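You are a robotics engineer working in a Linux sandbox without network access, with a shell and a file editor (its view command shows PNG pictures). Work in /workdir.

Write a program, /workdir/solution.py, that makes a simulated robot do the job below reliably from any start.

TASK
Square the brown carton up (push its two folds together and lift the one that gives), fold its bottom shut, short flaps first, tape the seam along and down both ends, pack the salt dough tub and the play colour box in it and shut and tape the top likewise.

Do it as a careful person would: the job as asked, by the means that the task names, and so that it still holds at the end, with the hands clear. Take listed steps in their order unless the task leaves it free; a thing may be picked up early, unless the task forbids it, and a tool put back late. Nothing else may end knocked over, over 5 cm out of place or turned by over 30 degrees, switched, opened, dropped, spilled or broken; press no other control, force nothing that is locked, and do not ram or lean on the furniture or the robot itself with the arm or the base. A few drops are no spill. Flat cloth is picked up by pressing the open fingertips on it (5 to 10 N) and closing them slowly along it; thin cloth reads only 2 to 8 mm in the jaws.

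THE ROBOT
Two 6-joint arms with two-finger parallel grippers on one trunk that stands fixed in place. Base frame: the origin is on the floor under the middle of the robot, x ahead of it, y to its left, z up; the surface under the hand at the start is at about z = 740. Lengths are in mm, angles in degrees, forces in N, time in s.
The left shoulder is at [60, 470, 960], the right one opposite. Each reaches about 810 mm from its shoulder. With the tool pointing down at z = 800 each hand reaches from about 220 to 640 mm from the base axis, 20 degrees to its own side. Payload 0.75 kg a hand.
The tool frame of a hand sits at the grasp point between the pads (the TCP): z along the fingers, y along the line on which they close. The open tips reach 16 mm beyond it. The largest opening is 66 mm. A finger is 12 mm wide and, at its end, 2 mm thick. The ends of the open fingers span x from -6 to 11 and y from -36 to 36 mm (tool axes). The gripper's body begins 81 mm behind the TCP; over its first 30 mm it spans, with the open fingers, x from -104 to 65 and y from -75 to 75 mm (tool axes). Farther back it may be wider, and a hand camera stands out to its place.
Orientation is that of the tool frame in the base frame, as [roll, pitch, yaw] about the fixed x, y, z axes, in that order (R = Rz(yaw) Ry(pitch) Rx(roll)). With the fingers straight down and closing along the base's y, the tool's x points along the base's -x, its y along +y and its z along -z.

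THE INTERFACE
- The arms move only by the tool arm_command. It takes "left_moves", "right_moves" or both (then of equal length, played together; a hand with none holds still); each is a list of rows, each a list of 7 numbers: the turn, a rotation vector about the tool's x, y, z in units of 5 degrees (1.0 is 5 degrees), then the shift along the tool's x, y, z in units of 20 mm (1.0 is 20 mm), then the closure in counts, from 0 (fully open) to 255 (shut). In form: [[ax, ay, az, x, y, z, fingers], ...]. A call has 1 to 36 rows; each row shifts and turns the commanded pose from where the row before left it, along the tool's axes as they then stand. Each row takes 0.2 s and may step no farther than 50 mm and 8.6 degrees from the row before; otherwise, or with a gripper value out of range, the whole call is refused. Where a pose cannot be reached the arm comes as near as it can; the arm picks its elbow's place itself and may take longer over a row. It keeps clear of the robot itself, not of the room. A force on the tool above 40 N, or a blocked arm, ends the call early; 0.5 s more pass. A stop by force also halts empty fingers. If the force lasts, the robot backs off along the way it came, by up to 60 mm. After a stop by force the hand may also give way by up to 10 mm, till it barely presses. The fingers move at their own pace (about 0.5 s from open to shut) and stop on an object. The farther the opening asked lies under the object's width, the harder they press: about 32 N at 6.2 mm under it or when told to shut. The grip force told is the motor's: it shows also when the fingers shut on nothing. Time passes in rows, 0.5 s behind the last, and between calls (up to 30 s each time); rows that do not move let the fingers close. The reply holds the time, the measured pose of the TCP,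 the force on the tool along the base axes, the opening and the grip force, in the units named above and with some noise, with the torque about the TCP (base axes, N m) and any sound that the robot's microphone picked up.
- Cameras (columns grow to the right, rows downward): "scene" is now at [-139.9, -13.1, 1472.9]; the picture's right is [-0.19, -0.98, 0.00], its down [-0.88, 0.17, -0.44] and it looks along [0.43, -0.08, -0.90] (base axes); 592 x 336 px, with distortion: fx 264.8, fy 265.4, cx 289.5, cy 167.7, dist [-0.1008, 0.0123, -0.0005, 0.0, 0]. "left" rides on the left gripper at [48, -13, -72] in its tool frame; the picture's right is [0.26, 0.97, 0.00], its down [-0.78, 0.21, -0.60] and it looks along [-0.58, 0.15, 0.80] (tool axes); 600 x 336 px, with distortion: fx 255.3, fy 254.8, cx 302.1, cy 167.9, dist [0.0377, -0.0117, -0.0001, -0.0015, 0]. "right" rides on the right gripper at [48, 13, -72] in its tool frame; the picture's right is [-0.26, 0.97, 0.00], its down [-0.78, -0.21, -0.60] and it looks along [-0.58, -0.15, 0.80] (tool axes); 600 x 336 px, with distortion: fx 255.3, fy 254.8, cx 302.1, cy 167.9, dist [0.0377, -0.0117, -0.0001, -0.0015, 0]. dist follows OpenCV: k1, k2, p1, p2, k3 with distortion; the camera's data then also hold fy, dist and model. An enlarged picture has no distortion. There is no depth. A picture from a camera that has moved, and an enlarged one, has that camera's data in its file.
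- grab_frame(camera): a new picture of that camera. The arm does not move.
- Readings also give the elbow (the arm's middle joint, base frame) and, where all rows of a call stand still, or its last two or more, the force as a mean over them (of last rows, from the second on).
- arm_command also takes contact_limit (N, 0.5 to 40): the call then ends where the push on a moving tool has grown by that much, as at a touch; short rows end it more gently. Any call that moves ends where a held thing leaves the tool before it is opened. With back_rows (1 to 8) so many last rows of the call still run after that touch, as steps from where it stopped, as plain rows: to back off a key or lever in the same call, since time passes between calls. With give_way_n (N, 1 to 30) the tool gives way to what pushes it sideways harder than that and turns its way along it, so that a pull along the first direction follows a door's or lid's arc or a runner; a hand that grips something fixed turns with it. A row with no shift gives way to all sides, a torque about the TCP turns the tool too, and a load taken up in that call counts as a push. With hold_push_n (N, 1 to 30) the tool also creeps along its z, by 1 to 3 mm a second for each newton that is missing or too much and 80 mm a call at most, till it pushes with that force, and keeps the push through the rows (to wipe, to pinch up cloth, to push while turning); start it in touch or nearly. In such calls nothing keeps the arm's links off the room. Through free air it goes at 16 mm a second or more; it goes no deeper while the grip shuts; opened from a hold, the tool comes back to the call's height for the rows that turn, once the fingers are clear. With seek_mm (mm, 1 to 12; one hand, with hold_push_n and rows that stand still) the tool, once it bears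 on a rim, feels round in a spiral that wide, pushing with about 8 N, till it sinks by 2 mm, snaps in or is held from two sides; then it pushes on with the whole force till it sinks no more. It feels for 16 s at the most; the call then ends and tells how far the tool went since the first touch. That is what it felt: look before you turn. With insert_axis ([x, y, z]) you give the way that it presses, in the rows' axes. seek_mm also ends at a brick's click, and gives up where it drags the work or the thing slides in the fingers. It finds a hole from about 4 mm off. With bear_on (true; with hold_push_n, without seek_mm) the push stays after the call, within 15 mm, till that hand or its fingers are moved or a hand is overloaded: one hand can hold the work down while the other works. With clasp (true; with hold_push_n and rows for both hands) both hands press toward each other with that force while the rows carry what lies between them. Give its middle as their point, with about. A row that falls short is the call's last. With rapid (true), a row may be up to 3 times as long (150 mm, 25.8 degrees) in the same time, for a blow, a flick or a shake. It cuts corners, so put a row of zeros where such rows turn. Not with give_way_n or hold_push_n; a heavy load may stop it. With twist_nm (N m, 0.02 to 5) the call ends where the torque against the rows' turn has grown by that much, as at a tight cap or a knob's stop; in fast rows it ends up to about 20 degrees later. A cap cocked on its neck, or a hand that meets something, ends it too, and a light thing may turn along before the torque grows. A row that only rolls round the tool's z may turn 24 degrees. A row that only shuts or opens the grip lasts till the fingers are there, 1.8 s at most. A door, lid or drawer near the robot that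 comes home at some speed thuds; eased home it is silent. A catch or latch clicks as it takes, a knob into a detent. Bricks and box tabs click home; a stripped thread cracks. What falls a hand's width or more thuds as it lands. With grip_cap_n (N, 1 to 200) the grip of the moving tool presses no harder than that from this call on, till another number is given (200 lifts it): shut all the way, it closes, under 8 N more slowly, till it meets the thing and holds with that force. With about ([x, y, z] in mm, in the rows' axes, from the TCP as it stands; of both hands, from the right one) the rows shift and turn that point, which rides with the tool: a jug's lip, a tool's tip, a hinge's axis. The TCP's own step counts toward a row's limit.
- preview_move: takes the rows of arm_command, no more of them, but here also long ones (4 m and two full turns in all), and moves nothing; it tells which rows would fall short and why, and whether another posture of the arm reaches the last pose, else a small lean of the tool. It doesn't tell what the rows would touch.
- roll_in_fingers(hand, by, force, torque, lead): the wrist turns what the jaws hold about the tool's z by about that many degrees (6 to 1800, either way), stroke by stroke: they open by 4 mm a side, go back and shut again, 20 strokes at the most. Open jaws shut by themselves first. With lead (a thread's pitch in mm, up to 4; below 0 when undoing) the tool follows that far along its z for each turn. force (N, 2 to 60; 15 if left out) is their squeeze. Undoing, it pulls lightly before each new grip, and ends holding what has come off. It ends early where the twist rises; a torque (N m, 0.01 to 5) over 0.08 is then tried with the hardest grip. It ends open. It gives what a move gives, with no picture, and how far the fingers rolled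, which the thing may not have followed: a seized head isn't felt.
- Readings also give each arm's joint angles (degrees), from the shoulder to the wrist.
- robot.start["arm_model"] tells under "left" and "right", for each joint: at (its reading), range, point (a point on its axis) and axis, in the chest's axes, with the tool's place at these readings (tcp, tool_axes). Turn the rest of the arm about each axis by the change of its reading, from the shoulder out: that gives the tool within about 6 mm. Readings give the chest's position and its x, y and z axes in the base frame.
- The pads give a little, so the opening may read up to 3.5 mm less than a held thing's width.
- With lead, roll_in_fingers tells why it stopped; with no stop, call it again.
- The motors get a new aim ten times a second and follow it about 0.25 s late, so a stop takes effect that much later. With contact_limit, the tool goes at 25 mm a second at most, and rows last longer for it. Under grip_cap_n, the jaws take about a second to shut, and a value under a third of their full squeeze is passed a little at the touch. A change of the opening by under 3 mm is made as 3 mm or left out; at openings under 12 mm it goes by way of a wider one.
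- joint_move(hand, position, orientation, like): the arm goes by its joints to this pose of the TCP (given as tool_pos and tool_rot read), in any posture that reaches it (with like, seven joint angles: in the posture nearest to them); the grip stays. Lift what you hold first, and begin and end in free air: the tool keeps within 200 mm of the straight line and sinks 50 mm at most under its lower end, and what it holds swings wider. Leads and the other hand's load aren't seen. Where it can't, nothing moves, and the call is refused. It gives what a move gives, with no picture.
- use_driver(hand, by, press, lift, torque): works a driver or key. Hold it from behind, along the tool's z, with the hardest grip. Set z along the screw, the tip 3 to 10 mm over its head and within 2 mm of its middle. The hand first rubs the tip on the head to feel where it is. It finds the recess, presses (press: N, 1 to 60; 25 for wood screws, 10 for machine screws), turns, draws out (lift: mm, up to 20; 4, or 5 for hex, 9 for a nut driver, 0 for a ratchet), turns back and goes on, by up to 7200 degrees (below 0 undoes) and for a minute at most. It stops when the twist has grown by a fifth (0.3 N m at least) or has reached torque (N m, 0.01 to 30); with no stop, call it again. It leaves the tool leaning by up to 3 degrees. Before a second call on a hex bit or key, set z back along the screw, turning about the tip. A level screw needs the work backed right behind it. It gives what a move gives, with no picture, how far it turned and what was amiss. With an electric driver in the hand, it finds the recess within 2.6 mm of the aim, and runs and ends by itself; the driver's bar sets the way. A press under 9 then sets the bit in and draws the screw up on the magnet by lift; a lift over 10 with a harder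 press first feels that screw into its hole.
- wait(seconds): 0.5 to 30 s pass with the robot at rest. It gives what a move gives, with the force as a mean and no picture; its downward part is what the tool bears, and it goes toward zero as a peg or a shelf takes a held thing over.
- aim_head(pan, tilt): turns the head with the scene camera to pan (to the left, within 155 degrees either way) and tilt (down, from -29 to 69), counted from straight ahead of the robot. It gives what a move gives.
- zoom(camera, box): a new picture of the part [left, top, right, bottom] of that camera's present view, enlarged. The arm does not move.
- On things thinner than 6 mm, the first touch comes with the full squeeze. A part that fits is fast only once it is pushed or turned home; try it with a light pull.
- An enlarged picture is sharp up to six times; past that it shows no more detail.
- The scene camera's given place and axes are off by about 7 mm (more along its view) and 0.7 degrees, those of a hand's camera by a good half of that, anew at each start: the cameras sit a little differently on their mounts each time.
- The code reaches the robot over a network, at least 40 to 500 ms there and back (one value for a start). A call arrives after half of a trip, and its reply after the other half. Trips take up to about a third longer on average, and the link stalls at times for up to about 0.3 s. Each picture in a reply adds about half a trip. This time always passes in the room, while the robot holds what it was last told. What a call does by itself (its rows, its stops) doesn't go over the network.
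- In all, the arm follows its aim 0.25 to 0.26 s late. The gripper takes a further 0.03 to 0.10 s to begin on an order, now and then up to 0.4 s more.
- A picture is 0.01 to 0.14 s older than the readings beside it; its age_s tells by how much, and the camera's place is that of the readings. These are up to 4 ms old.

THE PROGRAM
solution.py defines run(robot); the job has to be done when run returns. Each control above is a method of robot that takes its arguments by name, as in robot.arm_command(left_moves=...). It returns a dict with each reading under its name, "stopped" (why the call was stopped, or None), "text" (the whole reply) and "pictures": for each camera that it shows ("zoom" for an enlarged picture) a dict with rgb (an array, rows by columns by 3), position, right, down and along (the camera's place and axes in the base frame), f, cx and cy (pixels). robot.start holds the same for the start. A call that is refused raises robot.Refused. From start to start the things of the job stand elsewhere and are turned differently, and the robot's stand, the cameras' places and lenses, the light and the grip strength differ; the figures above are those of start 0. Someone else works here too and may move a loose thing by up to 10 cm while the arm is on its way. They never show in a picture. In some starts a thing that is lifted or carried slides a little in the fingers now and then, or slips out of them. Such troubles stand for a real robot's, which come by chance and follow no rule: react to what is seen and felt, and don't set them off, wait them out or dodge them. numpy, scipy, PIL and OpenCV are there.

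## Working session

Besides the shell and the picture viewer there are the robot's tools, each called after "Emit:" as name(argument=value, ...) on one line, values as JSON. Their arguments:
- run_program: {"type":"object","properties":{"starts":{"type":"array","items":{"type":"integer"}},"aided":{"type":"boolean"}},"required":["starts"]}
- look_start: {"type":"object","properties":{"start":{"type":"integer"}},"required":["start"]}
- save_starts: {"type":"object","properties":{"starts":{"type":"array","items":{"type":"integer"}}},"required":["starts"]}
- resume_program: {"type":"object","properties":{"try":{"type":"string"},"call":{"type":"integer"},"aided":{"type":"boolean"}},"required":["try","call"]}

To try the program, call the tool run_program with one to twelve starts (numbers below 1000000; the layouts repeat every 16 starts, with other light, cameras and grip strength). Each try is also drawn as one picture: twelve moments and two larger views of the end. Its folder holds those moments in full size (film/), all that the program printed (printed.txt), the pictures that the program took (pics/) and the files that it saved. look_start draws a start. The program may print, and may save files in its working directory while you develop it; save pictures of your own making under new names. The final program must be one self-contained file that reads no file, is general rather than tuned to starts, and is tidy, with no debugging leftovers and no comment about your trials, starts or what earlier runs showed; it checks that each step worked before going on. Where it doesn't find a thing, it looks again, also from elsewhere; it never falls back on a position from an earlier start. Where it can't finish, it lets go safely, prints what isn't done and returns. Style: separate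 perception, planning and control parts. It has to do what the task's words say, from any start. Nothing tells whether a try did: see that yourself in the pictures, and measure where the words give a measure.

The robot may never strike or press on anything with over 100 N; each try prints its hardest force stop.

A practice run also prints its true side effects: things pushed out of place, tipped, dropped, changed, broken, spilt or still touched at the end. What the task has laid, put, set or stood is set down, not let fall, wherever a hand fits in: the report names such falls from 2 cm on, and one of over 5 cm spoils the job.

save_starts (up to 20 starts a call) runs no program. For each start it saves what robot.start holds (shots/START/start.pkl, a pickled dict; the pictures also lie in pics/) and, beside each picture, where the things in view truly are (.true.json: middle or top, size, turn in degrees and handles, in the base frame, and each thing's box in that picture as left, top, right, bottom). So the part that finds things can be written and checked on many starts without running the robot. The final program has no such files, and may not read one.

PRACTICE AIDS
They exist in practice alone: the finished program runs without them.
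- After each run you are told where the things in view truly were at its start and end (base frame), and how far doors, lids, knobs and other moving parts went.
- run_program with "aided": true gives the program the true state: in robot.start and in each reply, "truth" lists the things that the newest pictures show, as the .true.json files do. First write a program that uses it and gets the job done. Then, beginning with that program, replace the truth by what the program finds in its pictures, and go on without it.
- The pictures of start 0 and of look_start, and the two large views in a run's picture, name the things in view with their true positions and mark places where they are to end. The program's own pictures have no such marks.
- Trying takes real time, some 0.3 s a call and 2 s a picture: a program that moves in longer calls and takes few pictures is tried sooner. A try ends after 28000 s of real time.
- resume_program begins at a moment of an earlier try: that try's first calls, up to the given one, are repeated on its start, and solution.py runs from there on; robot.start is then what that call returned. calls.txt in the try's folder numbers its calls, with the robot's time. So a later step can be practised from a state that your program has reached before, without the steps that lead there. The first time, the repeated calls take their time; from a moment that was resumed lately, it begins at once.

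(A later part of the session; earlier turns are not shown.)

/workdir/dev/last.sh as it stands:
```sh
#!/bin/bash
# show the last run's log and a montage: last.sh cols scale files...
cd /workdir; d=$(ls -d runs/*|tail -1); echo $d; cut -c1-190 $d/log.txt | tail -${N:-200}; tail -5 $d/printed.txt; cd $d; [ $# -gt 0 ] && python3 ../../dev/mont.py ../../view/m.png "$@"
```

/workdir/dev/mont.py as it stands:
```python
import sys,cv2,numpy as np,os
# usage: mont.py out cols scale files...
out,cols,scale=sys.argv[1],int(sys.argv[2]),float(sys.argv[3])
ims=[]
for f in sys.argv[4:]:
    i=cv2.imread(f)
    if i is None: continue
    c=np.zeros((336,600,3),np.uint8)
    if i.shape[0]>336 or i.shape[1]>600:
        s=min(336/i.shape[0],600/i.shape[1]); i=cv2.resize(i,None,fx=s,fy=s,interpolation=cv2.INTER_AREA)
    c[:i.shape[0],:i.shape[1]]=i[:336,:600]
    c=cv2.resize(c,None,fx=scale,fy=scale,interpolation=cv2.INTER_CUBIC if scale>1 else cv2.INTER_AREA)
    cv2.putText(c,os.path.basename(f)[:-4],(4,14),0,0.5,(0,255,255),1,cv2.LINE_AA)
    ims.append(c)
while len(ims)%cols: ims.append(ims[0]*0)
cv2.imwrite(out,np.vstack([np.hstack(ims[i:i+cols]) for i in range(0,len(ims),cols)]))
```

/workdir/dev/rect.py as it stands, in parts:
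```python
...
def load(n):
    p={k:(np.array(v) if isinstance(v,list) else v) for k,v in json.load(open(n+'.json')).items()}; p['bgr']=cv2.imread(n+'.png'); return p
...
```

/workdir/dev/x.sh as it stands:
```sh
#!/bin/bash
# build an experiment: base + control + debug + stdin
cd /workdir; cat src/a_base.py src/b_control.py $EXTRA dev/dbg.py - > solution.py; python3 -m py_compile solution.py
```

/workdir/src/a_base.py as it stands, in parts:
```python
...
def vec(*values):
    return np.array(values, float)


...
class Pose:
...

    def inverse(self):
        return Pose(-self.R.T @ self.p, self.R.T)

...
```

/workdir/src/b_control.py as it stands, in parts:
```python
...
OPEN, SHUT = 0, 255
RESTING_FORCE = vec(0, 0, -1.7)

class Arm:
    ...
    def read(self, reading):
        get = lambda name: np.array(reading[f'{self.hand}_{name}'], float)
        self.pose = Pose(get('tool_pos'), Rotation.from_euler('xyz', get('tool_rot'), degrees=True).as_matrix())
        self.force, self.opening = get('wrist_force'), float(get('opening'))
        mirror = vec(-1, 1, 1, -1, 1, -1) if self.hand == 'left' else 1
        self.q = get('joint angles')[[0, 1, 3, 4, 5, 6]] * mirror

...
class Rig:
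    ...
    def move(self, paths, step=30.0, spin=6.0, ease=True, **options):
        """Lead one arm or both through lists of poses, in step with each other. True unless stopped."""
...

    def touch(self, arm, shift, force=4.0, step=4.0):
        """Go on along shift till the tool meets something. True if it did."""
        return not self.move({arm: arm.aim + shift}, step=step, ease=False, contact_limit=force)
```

```bash
cd /workdir; dev/last.sh 3 1 a0.png b00.png b02.png
```

```text
runs/020_start12
   T 0 ([403.0, 5.0, 742.0], -90.0, 0) bbf=0 btf=0 bw=178 fbf=0 ftf=0 lbf=0 ltf=0 lw=2
   7.4 touch l [380.6 118.8 738.9] err [0. 0. 0.] [0. 0. 0.] F [-1.9  0.7 -0.2] op 65.5
   8.6 touch r [ 380.2 -248.7  750.3] err [0. 0. 0.] [0. 0. 0.] F [-0.7 -0.4 -3.6] op 66.0
  12.7 h l [383.2 111.3 742. ] err [0.2 0.3 0.2] [-0.2  0.3  0. ] F [ 6.6 -7.2 -5.5] op 66.0
  12.7 h r [ 383.4 -240.1  758.2] err [0.4 0.9 0.2] [ 0.1 -0.4  0.1] F [ 7.6  3.5 -4.9] op 66.0
  14.3 in l [383.8 102.6 742.6] err [0.8 1.6 0.8] [-0.  0. -0.] F [-6.1  7.2  3.2] op 66.0
  14.3 in r [ 384.8 -229.5  759.6] err [1.8 1.5 1.6] [ 0.3 -0.6  0.1] F [-5.9 -4.5  3.4] op 66.0
  15.3 push l [373.5  90.4 743.7] err [ -9.5 -10.6   2. ] [-0.4  0.1 -1.3] F [-5.3  5.5  1.3] op 66.0
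  15.3 push r [ 379.2 -219.7  760.4] err [-3.8 11.3  2.4] [ 0.3 -0.6  1.5] F [-4.6 -3.4  0.4] op 66.0
  16.3 push l [364.2  78.6 745.5] err [-18.8 -22.4   3.8] [-0.9 -0.3 -3. ] F [-3.6  5.4 -0.9] op 66.0
  16.3 push r [ 374.7 -209.7  761.8] err [-8.3 21.3  3.8] [ 0.6 -0.7  2.7] F [-4.2 -2.9  1. ] op 66.0
   T a0 ([394.0, -20.0, 743.0], -83.0, 1) bbf=0 btf=0 bw=178 fbf=0 ftf=0 lbf=0 ltf=0 lw=2
  18.0 up r [ 375.5 -207.6  774. ] err [-7.5 22.9  7. ] [ 0.8 -1.3  3. ] F [ 1.7 -0.7 -6.6] op 66.0
   T b00 ([394.0, -21.0, 743.0], -83.0, 1) bbf=0 btf=0 bw=178 fbf=-0 ftf=-0 lbf=0 ltf=0 lw=2
  19.7 up r [ 374.5 -205.7  783.1] err [-8.5 23.3  7.1] [ 0.8 -1.2  3.1] F [-0.2  0.1 -5.8] op 66.0
   T b01 ([394.0, -21.0, 743.0], -83.0, 1) bbf=0 btf=0 bw=178 fbf=-0 ftf=-0 lbf=0 ltf=0 lw=2
  21.4 up r [ 374.  -203.6  791.9] err [-9.  22.9  6.9] [ 0.8 -1.2  3. ] F [-0.5 -0.8 -4.8] op 66.0
   T b02 ([395.0, -21.0, 744.0], -83.0, 1) bbf=0 btf=0 bw=178 fbf=-0 ftf=-0 lbf=0 ltf=0 lw=2
  File "solution.py", line 381, in run
    L.push=0*Y; R.push=0*Y; rig.move({L:L.aim+10*Y,R:R.aim-10*Y},step=3); look(rig,'c%d'%k,C); P=true_frame()
                                                     ~~~~~^~~~~
TypeError: unsupported operand type(s) for -: 'Pose' and 'float'
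```

View /workdir/view/m.png

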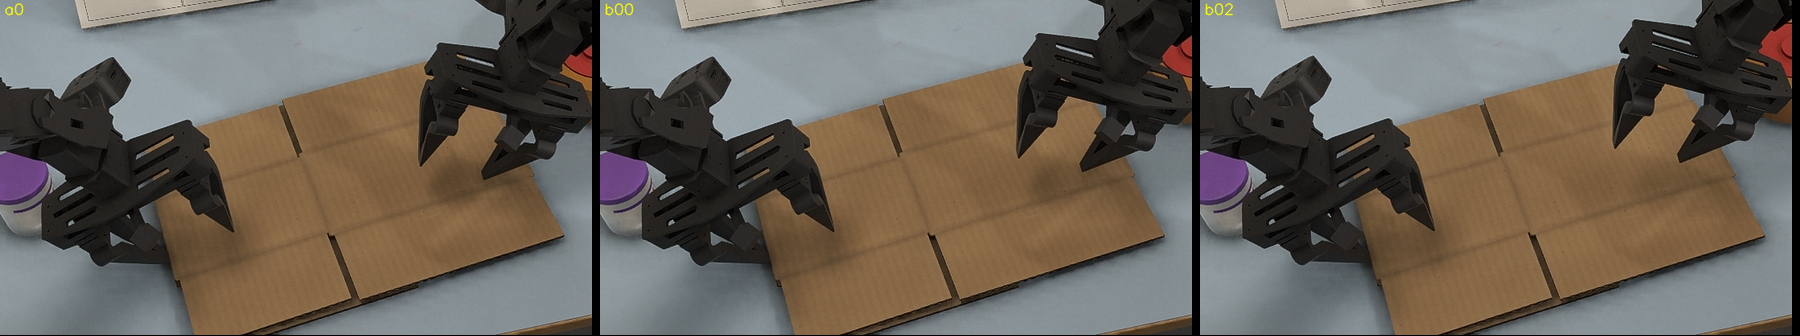

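```bash
cd /workdir; python3 - <<'EOF'
s=open('src/a_base.py').read()
s=s.replace('''    def inverse(self):''','''    def __sub__(self, shift):
        return self + -np.asarray(shift, float)

    def inverse(self):''')
open('src/a_base.py','w').write(s)
s=open('src/b_control.py').read()
a=s.index('    def touch(self')
s=s[:a]+'''    def touch(self, arm, depth, force=3.5):
        """Sink by depth at the most, till the tool meets something. True if it did."""
        friction_to_come = max(0.0, SINKING_FORCE - arm.push[2] - arm.force[2])
        return not self.move({arm: arm.aim - depth * Z}, step=4, ease=False, contact_limit=force + friction_to_come)
'''
s=s.replace("RESTING_FORCE = vec(0, 0, -1.7)","RESTING_FORCE, SINKING_FORCE = vec(0, 0, -1.7), 4.5")
open('src/b_control.py','w').write(s)
EOF
sed -n '/^def run(robot)/,$p' solution.py | sed 's/-30\*Z)/30)/' > /tmp/e.py; dev/x.sh < /tmp/e.py
```

```text
(no output)
```

Emit:
run_program(starts=[12], aided=true)

```text
start 12: the program ran to its end; ended at 23 s after 21 calls; force stops 0; side effects: parcel is still touched; parcel back is still touched; parcel left is still touched; picture: runs/021_start12/film.png
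truly, at the start (base frame, mm): brown carton middle [403.0, 5.0, 742.0], turned -90.0 degrees; salt dough tub middle [442.0, 196.0, 771.0], turned 13.0 degrees; brown carton inside top [361.0, 5.0, 813.0], turned -90.0 degrees; play colour box middle [466.0, 296.0, 765.0], turned -91.0 degrees; brown carton back bottom flap middle [319.0, -135.0, 751.0], turned to 0.0 degrees (shut 90.0, open 0.0); brown carton back wall middle [403.0, -135.0, 751.0], turned to 178.0 degrees (shut 90.0, open 0.0); brown carton front bottom flap middle [319.0, 5.0, 742.0], turned to 0.0 degrees (shut 90.0, open 0.0); brown carton left bottom flap middle [323.0, 35.0, 748.0], turned to 0.0 degrees (shut 90.0, open 0.0); brown carton back top flap middle [487.0, -135.0, 751.0], turned to 0.0 degrees (shut 90.0, open 0.0); brown carton left wall middle [403.0, 35.0, 748.0], turned to 2.0 degrees (shut 90.0, open 0.0); brown carton front top flap middle [487.0, 5.0, 742.0], turned to 0.0 degrees (shut 90.0, open 0.0); brown carton left top flap middle [483.0, 35.0, 748.0], turned to 0.0 degrees (shut 90.0, open 0.0); pin cap middle [423.0, 450.0, 749.0], turned 90.0 degrees; press piston middle [528.0, 445.0, 777.0], turned 90.0 degrees; noodle die middle [328.0, 450.0, 747.0], turned 90.0 degrees; red tape gun middle [442.0, -371.0, 769.0], turned 10.0 degrees
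truly, at the end (base frame, mm): brown carton middle [404.0, 3.0, 742.0], turned -90.0 degrees; salt dough tub middle [442.0, 196.0, 771.0], turned 13.0 degrees; brown carton inside top [362.0, 3.0, 813.0], turned -90.0 degrees; play colour box middle [466.0, 296.0, 765.0], turned -91.0 degrees; brown carton left wall middle [404.0, 35.0, 762.0], turned to 13.2 degrees (shut 90.0, open 0.0); brown carton right wall middle [404.0, -166.0, 758.0], turned to 13.2 degrees (shut 90.0, open 0.0); brown carton left bottom flap middle [324.0, 35.0, 762.0], turned to 0.0 degrees (shut 90.0, open 0.0); brown carton back wall middle [404.0, -133.0, 778.0], turned to 166.8 degrees (shut 90.0, open 0.0); brown carton right bottom flap middle [324.0, -166.0, 758.0], turned to -0.0 degrees (shut 90.0, open 0.0); brown carton front bottom flap middle [320.0, 3.0, 742.0], turned to 0.0 degrees (shut 90.0, open 0.0); brown carton left top flap middle [484.0, 35.0, 762.0], turned to 0.0 degrees (shut 90.0, open 0.0); brown carton back bottom flap middle [320.0, -133.0, 778.0], turned to 0.0 degrees (shut 90.0, open 0.0); brown carton right top flap middle [484.0, -166.0, 758.0], turned to -0.0 degrees (shut 90.0, open 0.0); brown carton back top flap middle [488.0, -133.0, 778.0], turned to 0.0 degrees (shut 90.0, open 0.0); brown carton front top flap middle [488.0, 3.0, 742.0], turned to 0.0 degrees (shut 90.0, open 0.0); red tape gun middle [442.0, -371.0, 769.0], turned 10.0 degrees
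truly, parts that move: brown carton back bottom flap turns from 90 (shut) to 0 (open) degrees: 0 at the start, 0 to 0 on the way, 0 at the end; brown carton back wall turns from 90 (shut) to 0 (open) degrees: 178 at the start, 166.8 to 178 on the way, 166.8 at the end; brown carton front bottom flap turns from 90 (shut) to 0 (open) degrees: 0 at the start, 0 to 0 on the way, 0 at the end; brown carton left bottom flap turns from 90 (shut) to 0 (open) degrees: 0 at the start, 0 to 0 on the way, 0 at the end; brown carton back top flap turns from 90 (shut) to 0 (open) degrees: 0 at the start, 0 to 0 on the way, 0 at the end; brown carton left wall turns from 90 (shut) to 0 (open) degrees: 2 at the start, 2 to 13.2 on the way, 13.2 at the end; brown carton front top flap turns from 90 (shut) to 0 (open) degrees: 0 at the start, 0 to 0 on the way, 0 at the end; brown carton left top flap turns from 90 (shut) to 0 (open) degrees: 0 at the start, 0 to 0 on the way, 0 at the end
```

```bash
cd /workdir; dev/last.sh 3 1 a0.png b00.png b02.png
```

```text
runs/021_start12
   T 0 ([403.0, 5.0, 742.0], -90.0, 0) bbf=0 btf=0 bw=178 fbf=0 ftf=0 lbf=0 ltf=0 lw=2
   7.4 touch l [380.6 118.6 738.8] err [0. 0. 0.] [0. 0. 0.] F [-1.5  0.   0.3] op 65.5
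   9.6 touch r [ 382.5 -247.9  737.5] err [0. 0. 0.] [0. 0. 0.] F [ 4.4  3.2 -1.8] op 66.0
  14.0 h l [382.1 111.5 740.7] err [-0.9  0.5 -0.9] [ 0.1  0.1 -0.1] F [ 7.  -7.4 -4.8] op 66.0
  14.0 h r [ 382.6 -239.6  745.9] err [-0.4  1.4  0.6] [ 0.  -0.1  0.7] F [ 0.3  1.2 -4.9] op 66.0
  15.6 in l [384.  104.7 741.6] err [ 1.   3.7 -0. ] [-0.   0.1  0.2] F [-6.   8.6  3.4] op 66.0
  15.6 in r [ 385.3 -233.9  746.5] err [ 2.3 -2.9  1.3] [-0.2 -0.4 -0. ] F [-6.2 -6.2  3. ] op 66.0
  16.6 push l [384.1 104.5 741.5] err [ 1.1  3.5 -0.1] [ 0.1 -0.1  0. ] F [-5.  14.   3.8] op 66.0
  16.6 push r [ 386.  -233.5  746.4] err [ 3.  -2.5  1.1] [-0.3 -0.5  0.3] F [ -5.3 -11.    4. ] op 66.0
  17.5 push l [384.1 104.2 741.8] err [1.1 3.2 0.2] [ 0.4 -0.2 -0.8] F [-8.  22.1  5. ] op 66.0
  17.5 push r [ 386.3 -233.3  746. ] err [ 3.3 -2.3  0.7] [-0.8 -0.8  0.9] F [ -4.9 -18.8   3.8] op 66.0
   T a0 ([404.0, 3.0, 742.0], -90.0, 0) bbf=0 btf=0 bw=178 fbf=0 ftf=0 lbf=0 ltf=0 lw=2 rbf=-0
  19.2 up r [ 384.9 -232.9  754.6] err [ 1.9 -2.4  0.3] [-0.8 -0.4  1.4] F [ -0.6 -15.9  -7.4] op 66.0
   T b00 ([404.0, 3.0, 742.0], -90.0, 0) bbf=0 btf=0 bw=175 fbf=0 ftf=0 lbf=0 ltf=0 lw=5 rbf=-0
  20.9 up r [ 386.  -232.   764.1] err [ 3.  -3.   0.9] [-0.6 -0.6  1.1] F [ -0.3 -14.6  -6.2] op 66.0
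   T b01 ([404.0, 3.0, 742.0], -90.0, 0) bbf=0 btf=0 bw=170 fbf=0 ftf=0 lbf=0 ltf=0 lw=10 rbf=-0
  22.6 up r [ 386.8 -230.8  773.2] err [ 3.8 -4.3  1. ] [-0.6 -0.8  1. ] F [ -0.1 -16.2  -5.5] op 66.0
   T b02 ([404.0, 3.0, 742.0], -90.0, 0) bbf=0 btf=0 bw=167 fbf=0 ftf=0 lbf=0 ltf=0 lw=13 rbf=-0
```

View /workdir/view/m.png

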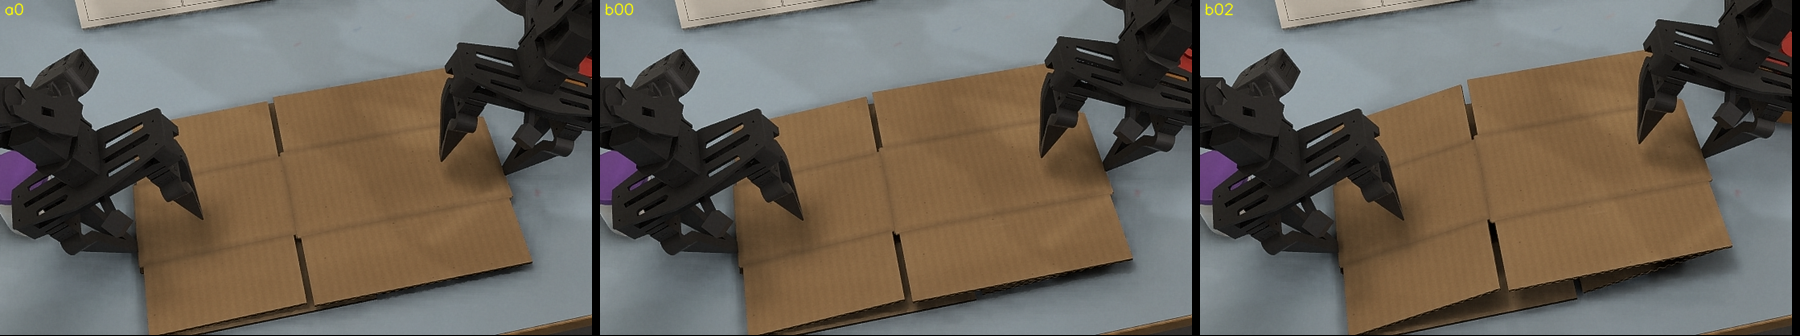

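```bash
cd /workdir
ls runs/00[3-9]*/ runs/010*/ | grep png | tr '\n' ' '; ls view
```

```text
film.png gun1.png gun2.png gun3.png scene.png z_carton.png z_gun.png z_leaf.png a.png az.png b.png bz.png c.png cz.png d.png dz.png e.png ez.png f.png film.png fz.png g.png gz.png h.png hz.png i.png iz.png s1.png s2.png film.png o1.png o2.png o3.png o4.png o5.png o6.png film.png s0.png s1.png s2.png s3.png s4.png s5.png s6.png s7.png film.png s0.png s2.png s4.png s6.png s9.png a.png az.png b.png bz.png c.png cz.png d.png dz.png e.png ez.png f.png film.png fz.png g.png gz.png film.png h0.png h1.png h2.png h3.png h4.png s0.png s1.png s2.png s3.png s4.png s5.png s6.png film.png l0.png l1.png s0.png s1.png s2.png s3.png s4.png a.png
b.png
m.png
m0.png
m1.png
m2.png
m3.png
```

```bash
cd /workdir; ls; ls dev src runs; cat src/a_base.py src/b_control.py dev/dbg.py dev/x.sh dev/last.sh
```

```text
__pycache__
dev
pics
runs
shots
solution.py
src
start0
view
dev:
base0.py
ctl0.py
dbg.py
fit2.py
fit3.py
fitk.py
kin.py
last.sh
lay.py
mont.py
rect.py
x.sh

runs:
002_start1
003_start0
004_start0
005_start0
006_start12
007_start12
008_start12
009_start12
010_start12
011_start12
012_start12
013_start12
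014_start0
015_start12
016_start12
017_start12
017_start5
017_start7
018_start12
019_start12
020_start12
021_start12

src:
a_base.py
b_control.py
"""Square up a flat carton, shut and tape its bottom, pack it, shut and tape its top."""
import cv2
import numpy as np
from scipy.optimize import least_squares
from scipy.spatial.transform import Rotation

# ======================================================================== geometry

X, Y, Z = np.eye(3)
HANDS = ('left', 'right')


class Failed(Exception):
    """A step did not work and cannot be made good."""


def vec(*values):
    return np.array(values, float)


def unit(v):
    v = np.asarray(v, float)
    return v / np.linalg.norm(v)


def sind(a):
    return np.sin(np.radians(a))


def cosd(a):
    return np.cos(np.radians(a))


def wrap(angle, period=360.0):
    return (angle + period / 2) % period - period / 2


def turn(rotvec):
    """Rotation matrix of a rotation vector given in degrees."""
    return Rotation.from_rotvec(np.radians(np.asarray(rotvec, float))).as_matrix()


def rotvec(R):
    return np.degrees(Rotation.from_matrix(R).as_rotvec())


def frame(z, y):
    """Orientation whose z axis is z and whose y axis is as near to y as can be."""
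    z = unit(z)
    y = unit(np.asarray(y, float) - z * np.dot(y, z))
    return np.column_stack([np.cross(y, z), y, z])


class Pose:
    """A rigid placement: position p in mm and orientation R."""

    def __init__(self, p=(0, 0, 0), R=np.eye(3)):
        self.p, self.R = np.array(p, float), np.array(R, float)

    def __call__(self, *local):
        return self.p + self.R @ np.ravel(local)

    def __mul__(self, other):
        return Pose(self(other.p), self.R @ other.R)

    def __add__(self, shift):
        return Pose(self.p + np.asarray(shift, float), self.R)

    def __sub__(self, shift):
        return self + -np.asarray(shift, float)

    def inverse(self):
        return Pose(-self.R.T @ self.p, self.R.T)

    def turned(self, rotation, centre):
        R = turn(rotation)
        return Pose(centre + R @ (self.p - centre), R @ self.R)

    def toward(self, other, share):
        return Pose(self.p + (other.p - self.p) * share,
                    self.R @ turn(rotvec(self.R.T @ other.R) * share))


DOWN = frame(-Z, Y)
TIP = vec(0, 0, 16)


def at(point, R, local=TIP):
    """The tool pose that puts a point of the tool at a point of the room."""
    return Pose(np.asarray(point, float) - R @ np.asarray(local, float), R)


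# ======================================================================== arm model

SHOULDER = {'left': vec(60, 470, 960), 'right': vec(60, -470, 960)}
UPPER_ARM, FOREARM, HAND, ELBOW_BEND = 305.9, 300.0, 199.7, 11.23
JOINT_LOW = vec(-175, -104, 2, -175, -105, -175)
JOINT_HIGH = vec(175, 70, 178, 175, 126, 175)
STIFFNESS = vec(85, 300, 250, 200, 200, 15) * np.pi / 180
PLAY_FIXED, PLAY_PER_LEVER = vec(0.32, 0.19, 0.55, 0.2, 0.15, 0.36), vec(0, 1.55, 0, 0, 0, 0)
SAG_PER_LEVER = vec(0, 3.05, 2.0, 4.8, 2.0, 0)
MASS_SHARES = np.array([[0, 0.35, 0, 0, 0, 0], [0, 0.25, 0.5, 0, 0, 0], [0, 0.4, 0.5, 1, 1, 0]])


def about_z(a):
    c, s = cosd(a), sind(a)
    return np.array([[c, -s, 0], [s, c, 0], [0, 0, 1]])


def about_y(a):
    c, s = cosd(a), sind(a)
    return np.array([[c, 0, s], [0, 1, 0], [-s, 0, c]])


def forward(hand, q):
    """Tool pose, joint axes and a point on each axis at the joint angles q."""
    waist = about_z(q[0])
    upper = waist @ about_y(q[1])
    fore = upper @ about_y(q[2])
    rolled = fore @ about_z(q[3])
    pitched = rolled @ about_y(q[4])
    tool = pitched @ about_z(q[5])
    base = SHOULDER[hand]
    elbow = base + upper @ vec(sind(ELBOW_BEND), 0, cosd(ELBOW_BEND)) * UPPER_ARM
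    wrist = elbow + fore[:, 2] * FOREARM
    axes = np.array([Z, waist[:, 1], waist[:, 1], fore[:, 2], rolled[:, 1], tool[:, 2]])
    return Pose(wrist + tool[:, 2] * HAND, tool), axes, np.array([base, base, elbow, wrist, wrist, wrist])


def inverse(hand, pose, near=None):
    """Joint angles for a tool pose, in the wrist posture nearest to near; None if out of reach."""
    w = pose.p - pose.R[:, 2] * HAND - SHOULDER[hand]
    cos_elbow = (w @ w - UPPER_ARM ** 2 - FOREARM ** 2) / (2 * UPPER_ARM * FOREARM)
    if abs(cos_elbow) > 1:
        return None
    elbow = np.degrees(np.arccos(cos_elbow))
    waist = np.degrees(np.arctan2(w[1], w[0]))
    shoulder = np.degrees(np.arctan2(np.hypot(w[0], w[1]), w[2])
                          - np.arctan2(FOREARM * sind(elbow), UPPER_ARM + FOREARM * cosd(elbow))) - ELBOW_BEND
    M = (about_z(waist) @ about_y(shoulder + elbow + ELBOW_BEND)).T @ pose.R
    roll, pitch, spin = np.degrees([np.arctan2(M[1, 2], M[0, 2]), np.arccos(np.clip(M[2, 2], -1, 1)),
                                    np.arctan2(M[2, 1], -M[2, 0])])
    q = vec(waist, shoulder, elbow + ELBOW_BEND, roll, pitch, spin)
    if near is None:
        return q
    flipped = vec(*q[:3], wrap(roll + 180), -pitch, wrap(spin + 180))
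    return min((q, flipped), key=lambda c: np.abs(wrap(c - near)).sum())


def joint_margin(hand, pose, near=None):
    """Degrees left to the nearest joint limit or to the stretched elbow; below zero if out of reach."""
    q = inverse(hand, pose, near)
    if q is None:
        return -99.0
    return min((q - JOINT_LOW).min(), (JOINT_HIGH - q).min(), q[2] - ELBOW_BEND - 8)


def yielding(hand, q, push):
    """How far each joint trails its command: by load when the tool exerts push, and by friction."""
    pose, axes, points = forward(hand, q)
    moment = lambda place, force: np.einsum('ij,ij->i', axes, np.cross((place - points) / 1000, force))
    masses = points[2], points[3], points[3] + pose.R[:, 2] * 100
    lever = sum(share * moment(place, -Z) for share, place in zip(MASS_SHARES, masses))
    return moment(pose.p, push) / STIFFNESS - SAG_PER_LEVER * lever, PLAY_FIXED + PLAY_PER_LEVER * np.abs(lever)


# ======================================================================== control

OPEN, SHUT = 0, 255
RESTING_FORCE, SINKING_FORCE = vec(0, 0, -1.7), 4.5


class Arm:
    """What the program knows of one arm: its aim, its command and the play in its joints."""

    def __init__(self, hand, reading):
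        self.hand = hand
        self.read(reading)
        self.closure, self.push = OPEN if self.opening > 60 else SHUT, np.zeros(3)
        self.rebase()

    def read(self, reading):
        get = lambda name: np.array(reading[f'{self.hand}_{name}'], float)
        self.pose = Pose(get('tool_pos'), Rotation.from_euler('xyz', get('tool_rot'), degrees=True).as_matrix())
        self.force, self.opening = get('wrist_force'), float(get('opening'))
        mirror = vec(-1, 1, 1, -1, 1, -1) if self.hand == 'left' else 1
        self.q = get('joint angles')[[0, 1, 3, 4, 5, 6]] * mirror

    def felt_command(self):
        """Where the command must stand, to judge by the measured pose and the motors' force."""
        q = self.measured_joints()
        return forward(self.hand, q + yielding(self.hand, q, RESTING_FORCE - self.force)[0])[0]

    def measured_joints(self):
        q = inverse(self.hand, self.pose, self.q)
        return self.q if q is None else q

    def rebase(self, command=None):
        """Aim at the measured pose, after the robot has set its command by itself."""
        self.aim, self.q_aim, self.trim = self.pose, self.measured_joints(), np.zeros(6)
        self.command = command or self.felt_command()
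        lead, friction = yielding(self.hand, self.q_aim, self.push)
        q_command = inverse(self.hand, self.command, self.q_aim)
        self.play = np.zeros(6) if q_command is None else np.clip(wrap(q_command - self.q_aim - lead) / friction, -1, 1)

    def row_to(self, aim):
        """One row that brings the tool to aim, allowing for load and friction in the joints."""
        q = inverse(self.hand, aim, self.q_aim)
        if q is None:
            raise Failed(f'the {self.hand} hand cannot reach {aim.p.round()}')
        self.play = np.clip(self.play + wrap(q - self.q_aim) / 0.15, -1, 1)
        self.aim, self.q_aim = aim, q
        lead, friction = yielding(self.hand, q, self.push)
        step = self.command.inverse() * forward(self.hand, q + lead + friction * self.play + self.trim)[0]
        shift, spin = step.p, rotvec(step.R)
        shift = shift * min(1, 49.5 / max(np.linalg.norm(shift), 1e-9))
        spin = spin * min(1, 8.5 / max(np.linalg.norm(spin), 1e-9))
        self.command = self.command * Pose(shift, turn(spin))
        return [*map(float, spin / 5), *map(float, shift / 20), int(self.closure)]

    def point(self, local=TIP):
        return self.pose(local)


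class Rig:
    """The robot's two arms and its cameras."""

    def __init__(self, robot):
        self.robot = robot
        self.arms = {hand: Arm(hand, robot.start) for hand in HANDS}
        self.left, self.right = self.arms['left'], self.arms['right']
        self.reply = robot.start

    def call(self, name, **arguments):
        self.reply = getattr(self.robot, name)(**arguments)
        if 'left_tool_pos' in self.reply:
            for arm in self.arms.values():
                arm.read(self.reply)
        return self.reply

    def swing(self, arm, pose):
        """Go to a pose by the joints, through free air."""
        q = inverse(arm.hand, pose)
        if q is None:
            raise Failed(f'the {arm.hand} hand cannot reach {pose.p.round()}')
        command = forward(arm.hand, q + yielding(arm.hand, q, arm.push)[0])[0]
        like = q * (vec(-1, 1, 1, -1, 1, -1) if arm.hand == 'left' else 1)
        self.call('joint_move', hand=arm.hand, position=command.p.tolist(),
                  orientation=Rotation.from_matrix(command.R).as_euler('xyz', degrees=True).tolist(),
                  like=np.insert(like, 2, 0).tolist())
        arm.rebase(None if self.reply['stopped'] else command)

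    def move(self, paths, step=30.0, spin=6.0, ease=True, **options):
        """Lead one arm or both through lists of poses, in step with each other. True unless stopped."""
        paths = {arm: [path] if isinstance(path, Pose) else list(path) for arm, path in paths.items()}
        legs = max(len(path) for path in paths.values())
        last = {arm: arm.aim for arm in paths}
        moments = []
        for leg in range(legs):
            goal = {arm: path[min(leg, len(path) - 1)] for arm, path in paths.items()}
            length = max(max(np.linalg.norm(goal[arm].p - last[arm].p) / step,
                             np.linalg.norm(rotvec(last[arm].R.T @ goal[arm].R)) / spin) for arm in paths)
            count = max(1, int(np.ceil(length - 1e-6)))
            shares = list(np.arange(1, count + 1) / count)
            if ease and leg == legs - 1 and length * step / count > 12:
                shares.insert(-1, 1 - 0.2 / count)
            moments += [{arm: last[arm].toward(goal[arm], share) for arm in paths} for share in shares]
            last = goal
        return all(self.play(moments[i:i + 36], **options) for i in range(0, len(moments), 36))

    def play(self, moments, **options):
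        """Send one call's worth of aims, and keep track of the command if the call ends early."""
        arms = list(moments[0])
        trail = {arm: [arm.command] for arm in arms}
        rows = {f'{arm.hand}_moves': [] for arm in arms}
        for moment in moments:
            for arm in arms:
                rows[f'{arm.hand}_moves'].append(arm.row_to(moment[arm]))
                trail[arm].append(arm.command)
        reply = self.call('arm_command', **rows, **options)
        stopped = reply['stopped']
        if stopped and "row's line" in stopped:
            row = min(int(stopped.split('row')[1].split()[0].strip(':;,')), len(moments))
            for arm in arms:
                start, end = trail[arm][row - 1], trail[arm][row]
                way = end.p - start.p
                share = (arm.felt_command().p - start.p) @ way / max(way @ way, 1e-9)
                arm.rebase(Pose(start.p + way * share, start.toward(end, np.clip(share, 0, 1)).R))
        elif stopped:
            for arm in self.arms.values():
                arm.rebase()
        short = [arm for arm in arms if f'{arm.hand} hand out of reach' in reply['text']]
        for arm in short:
            arm.rebase()
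        return not stopped and not short

    def settle(self, *arms, within=1.5, tries=3):
        """Trim the joints till the tool rests where it is aimed."""
        for _ in range(tries):
            off = [arm for arm in arms if np.linalg.norm(arm.point() - arm.aim(TIP)) > within]
            if not off:
                break
            for arm in off:
                error = wrap(arm.q_aim - arm.measured_joints())
                wrong = np.abs(error) > 0.07
                back = wrong & (error * arm.play < 0)
                arm.trim += np.where(wrong, error, 0)
                arm.play = np.where(back, np.sign(error) * 0.7, arm.play)
            self.play([{arm: arm.aim for arm in off}])

    def grip(self, arm, closure, **options):
        arm.closure = closure
        self.call('arm_command', **{f'{arm.hand}_moves': [[0, 0, 0, 0, 0, 0, int(closure)]]}, **options)
        return arm.opening

    def press(self, arm, push):
        """Stand still and exert this force."""
        arm.push = np.array(push, float)
        return self.move({arm: [arm.aim, arm.aim]})

    def touch(self, arm, depth, force=3.5):
        """Sink by depth at the most, till the tool meets something. True if it did."""
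        friction_to_come = max(0.0, SINKING_FORCE - arm.push[2] - arm.force[2])
        return not self.move({arm: arm.aim - depth * Z}, step=4, ease=False, contact_limit=force + friction_to_come)


# ---- debugging helpers (development only)
import json as _json
np.set_printoptions(precision=1,suppress=True,linewidth=200)
LOG=open('log.txt','w')
def log(*a): print(*a,file=LOG,flush=True)
def save(name,pic):
    cv2.imwrite(name+'.png',pic['rgb'][:,:,::-1])
    _json.dump({k:(v.tolist() if hasattr(v,'tolist') else v) for k,v in pic.items() if k!='rgb'},open(name+'.json','w'))
def _proj(pic,P):
    d=np.array(P,float)-pic['position']; x,y=(d@pic['right'])/(d@pic['along']),(d@pic['down'])/(d@pic['along'])
    k=pic.get('dist',[0]*5); r2=x*x+y*y; s=1+k[0]*r2+k[1]*r2*r2
    return pic['cx']+pic['f']*x*s,pic['cy']+pic.get('fy',pic['f'])*y*s
TRUTH={}; _last={}
_call=Rig.call
def _logged(self,name,**kw):
    r=_call(self,name,**kw)
    for t in r.get('truth') or []: TRUTH[t['name']]=t
    if 'scene' in (r.get('pictures') or {}): _last['scene']=r['pictures']['scene']
    notes=[l[:150] for l in r['text'].split('\n') if l and not l.startswith(('left_','right_','clock','chest','head','right joints','left joints','stops so far')) and name not in('zoom','grab_frame') and "row's line" not in l]
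    if notes: log('   !',name,*notes)
    return r
Rig.call=_logged
def show(rig,arm,tag='',t=TIP):
    log(f"{rig.reply.get('clock',0):6.1f} {tag} {arm.hand[0]}",arm.point(t),'err',arm.point(t)-arm.aim(t),rotvec(arm.pose.R@arm.aim.R.T),'F',arm.force,'op',arm.opening)
def carton(tag=''):
    c=TRUTH.get('brown carton')
    log('   T',tag,c and (c['centre'],c['yaw'],c['tilt']),' '.join(''.join(w[0] for w in n.split()[2:])+'=%.0f'%t['now'] for n,t in sorted(TRUTH.items()) if 'now' in t and 'carton' in n))
def look(rig,name,P=None,w=80):
    if P is None or 'scene' not in _last:
        pic=rig.call('grab_frame',camera='scene')['pictures']['scene']
    if P is not None:
        pic=_last['scene']; u,v=_proj(pic,P); H,W=pic['rgb'].shape[:2]; h=w*.566
        u=np.clip(u,w,W-w); v=np.clip(v,h,H-h)
        pic=rig.call('zoom',camera='scene',box=[int(u-w),int(v-h),int(u+w),int(v+h)])['pictures']['zoom']
    save(name,pic); carton(name); return pic
def true_frame():
    c=TRUTH['brown carton']; return Pose(c['centre'][:2]+[0.],about_z(c['yaw']+90))
#!/bin/bash
# build an experiment: base + control + debug + stdin
cd /workdir; cat src/a_base.py src/b_control.py $EXTRA dev/dbg.py - > solution.py; python3 -m py_compile solution.py
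#!/bin/bash
# show the last run's log and a montage: last.sh cols scale files...
cd /workdir; d=$(ls -d runs/*|tail -1); echo $d; cut -c1-190 $d/log.txt | tail -${N:-200}; tail -5 $d/printed.txt; cd $d; [ $# -gt 0 ] && python3 ../../dev/mont.py ../../view/m.png "$@"
```

```bash
cd /workdir; ls runs/003_start0 runs/004_start0 runs/009_start12 runs/010_start12; cat shots/12/pics/*scene*.true.json | python3 -c "
import json,sys
d=json.load(sys.stdin)
for t in (d if isinstance(d,list) else d.get('things',d)): print(t)
"; cd runs/003_start0; python3 ../../dev/mont.py ../../view/m.png 2 1.3 gun1.png gun2.png gun3.png z_gun.png
```

```text
runs/003_start0:
calls.txt
film
film.png
gun1.json
gun1.png
gun2.json
gun2.png
gun3.json
gun3.png
pics
printed.txt
scene.json
scene.png
solution.py
z_carton.json
z_carton.png
z_gun.json
z_gun.png
z_leaf.json
z_leaf.png

runs/004_start0:
a.json
a.png
az.json
az.png
b.json
b.png
bz.json
bz.png
c.json
c.png
calls.txt
cz.json
cz.png
d.json
d.png
dz.json
dz.png
e.json
e.png
ez.json
ez.png
f.json
f.png
film
film.png
fz.json
fz.png
g.json
g.png
gz.json
gz.png
h.json
h.png
hz.json
hz.png
i.json
i.png
iz.json
iz.png
pics
printed.txt
s1.json
s1.png
s2.json
s2.png
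solution.py

runs/009_start12:
calls.txt
film
film.png
h0.json
h0.png
h1.json
h1.png
h2.json
h2.png
h3.json
h3.png
h4.json
h4.png
log.txt
pics
printed.txt
raw.txt
s0.json
s0.png
s1.json
s1.png
s2.json
s2.png
s3.json
s3.png
s4.json
s4.png
s5.json
s5.png
s6.json
s6.png
solution.py

runs/010_start12:
calls.txt
film
film.png
l0.json
l0.png
l1.json
l1.png
log.txt
pics
printed.txt
raw.txt
s0.json
s0.png
s1.json
s1.png
s2.json
s2.png
s3.json
s3.png
s4.json
s4.png
solution.py
{'name': 'brown carton', 'centre': [403.0, 5.0, 742.0], 'size': [200.0, 96.0, 4.0], 'yaw': -90.0, 'tilt': 0, 'foot_top_z': [740.0, 743.0]}
{'name': 'salt dough tub', 'centre': [442.0, 196.0, 771.0], 'size': [56.0, 56.0, 63.0], 'yaw': 13.0, 'tilt': 0, 'foot_top_z': [740.0, 803.0], 'box': [180, 173, 201, 195]}
{'name': 'brown carton inside', 'top': [361.0, 5.0, 813.0], 'size': [188.0, 128.0], 'yaw': -90.0}
{'name': 'play colour box', 'centre': [466.0, 296.0, 765.0], 'size': [95.0, 45.0, 50.0], 'yaw': -91.0, 'tilt': 0, 'foot_top_z': [740.0, 790.0], 'box': [145, 174, 179, 197]}
{'name': 'brown carton back bottom flap', 'centre': [319.0, -135.0, 751.0], 'handles': [[292.0, -167.0, 751.0]], 'moves': 'turns', 'axis': [0.0, -1.0, 0.0], 'pivot': [355.0, -135.0, 751.0], 'now': 0.0, 'shut_open': [90.0, 0.0], 'box': [265, 186, 328, 216]}
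{'name': 'brown carton back wall', 'centre': [403.0, -135.0, 751.0], 'moves': 'turns', 'axis': [-1.0, 0.0, 0.0], 'pivot': [403.0, -235.0, 749.0], 'now': 178.0, 'shut_open': [90.0, 0.0], 'box': [259, 164, 324, 197]}
{'name': 'brown carton front bottom flap', 'centre': [319.0, 5.0, 742.0], 'handles': [[292.0, 37.0, 742.0]], 'moves': 'turns', 'axis': [0.0, 1.0, 0.0], 'pivot': [355.0, 5.0, 742.0], 'now': 0.0, 'shut_open': [90.0, 0.0], 'box': [224, 198, 286, 226]}
{'name': 'brown carton left bottom flap', 'centre': [323.0, 35.0, 748.0], 'handles': [[296.0, 13.0, 749.0]], 'moves': 'turns', 'axis': [0.0, -1.0, 0.03], 'pivot': [359.0, 35.0, 748.0], 'now': 0.0, 'shut_open': [90.0, 0.0], 'box': [223, 196, 267, 225]}
{'name': 'brown carton back top flap', 'centre': [487.0, -135.0, 751.0], 'handles': [[514.0, -135.0, 751.0]], 'moves': 'turns', 'axis': [0.0, 1.0, 0.0], 'pivot': [451.0, -135.0, 751.0], 'now': 0.0, 'shut_open': [90.0, 0.0], 'box': [257, 150, 314, 174]}
{'name': 'brown carton left wall', 'centre': [403.0, 35.0, 748.0], 'moves': 'turns', 'axis': [-1.0, 0.0, 0.0], 'pivot': [403.0, -35.0, 749.0], 'now': 2.0, 'shut_open': [90.0, 0.0], 'box': [220, 175, 264, 205]}
{'name': 'brown carton front top flap', 'centre': [487.0, 5.0, 742.0], 'handles': [[514.0, 5.0, 742.0]], 'moves': 'turns', 'axis': [0.0, -1.0, 0.0], 'pivot': [451.0, 5.0, 742.0], 'now': 0.0, 'shut_open': [90.0, 0.0]}
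{'name': 'brown carton left top flap', 'centre': [483.0, 35.0, 748.0], 'handles': [[510.0, 35.0, 748.0]], 'moves': 'turns', 'axis': [0.0, 1.0, -0.03], 'pivot': [447.0, 35.0, 748.0], 'now': 0.0, 'shut_open': [90.0, 0.0], 'box': [219, 160, 258, 183]}
{'name': 'pin cap', 'centre': [423.0, 450.0, 749.0], 'size': [22.0, 22.0, 18.0], 'yaw': 90.0, 'tilt': 0, 'foot_top_z': [740.0, 758.0], 'box': [114, 202, 123, 211]}
{'name': 'press piston', 'centre': [528.0, 445.0, 777.0], 'size': [35.0, 35.0, 75.0], 'yaw': 90.0, 'tilt': 0, 'foot_top_z': [740.0, 815.0], 'box': [112, 168, 129, 186]}
{'name': 'noodle die', 'centre': [328.0, 450.0, 747.0], 'size': [43.0, 43.0, 15.0], 'yaw': 90.0, 'tilt': 0, 'foot_top_z': [740.0, 755.0], 'box': [105, 225, 121, 239]}
{'name': 'red tape gun', 'centre': [442.0, -371.0, 769.0], 'size': [307.0, 125.0, 58.0], 'yaw': 10.0, 'tilt': 0, 'foot_top_z': [740.0, 798.0], 'handles': [[353.0, -404.0, 769.0]], 'box': [329, 120, 383, 190]}
```

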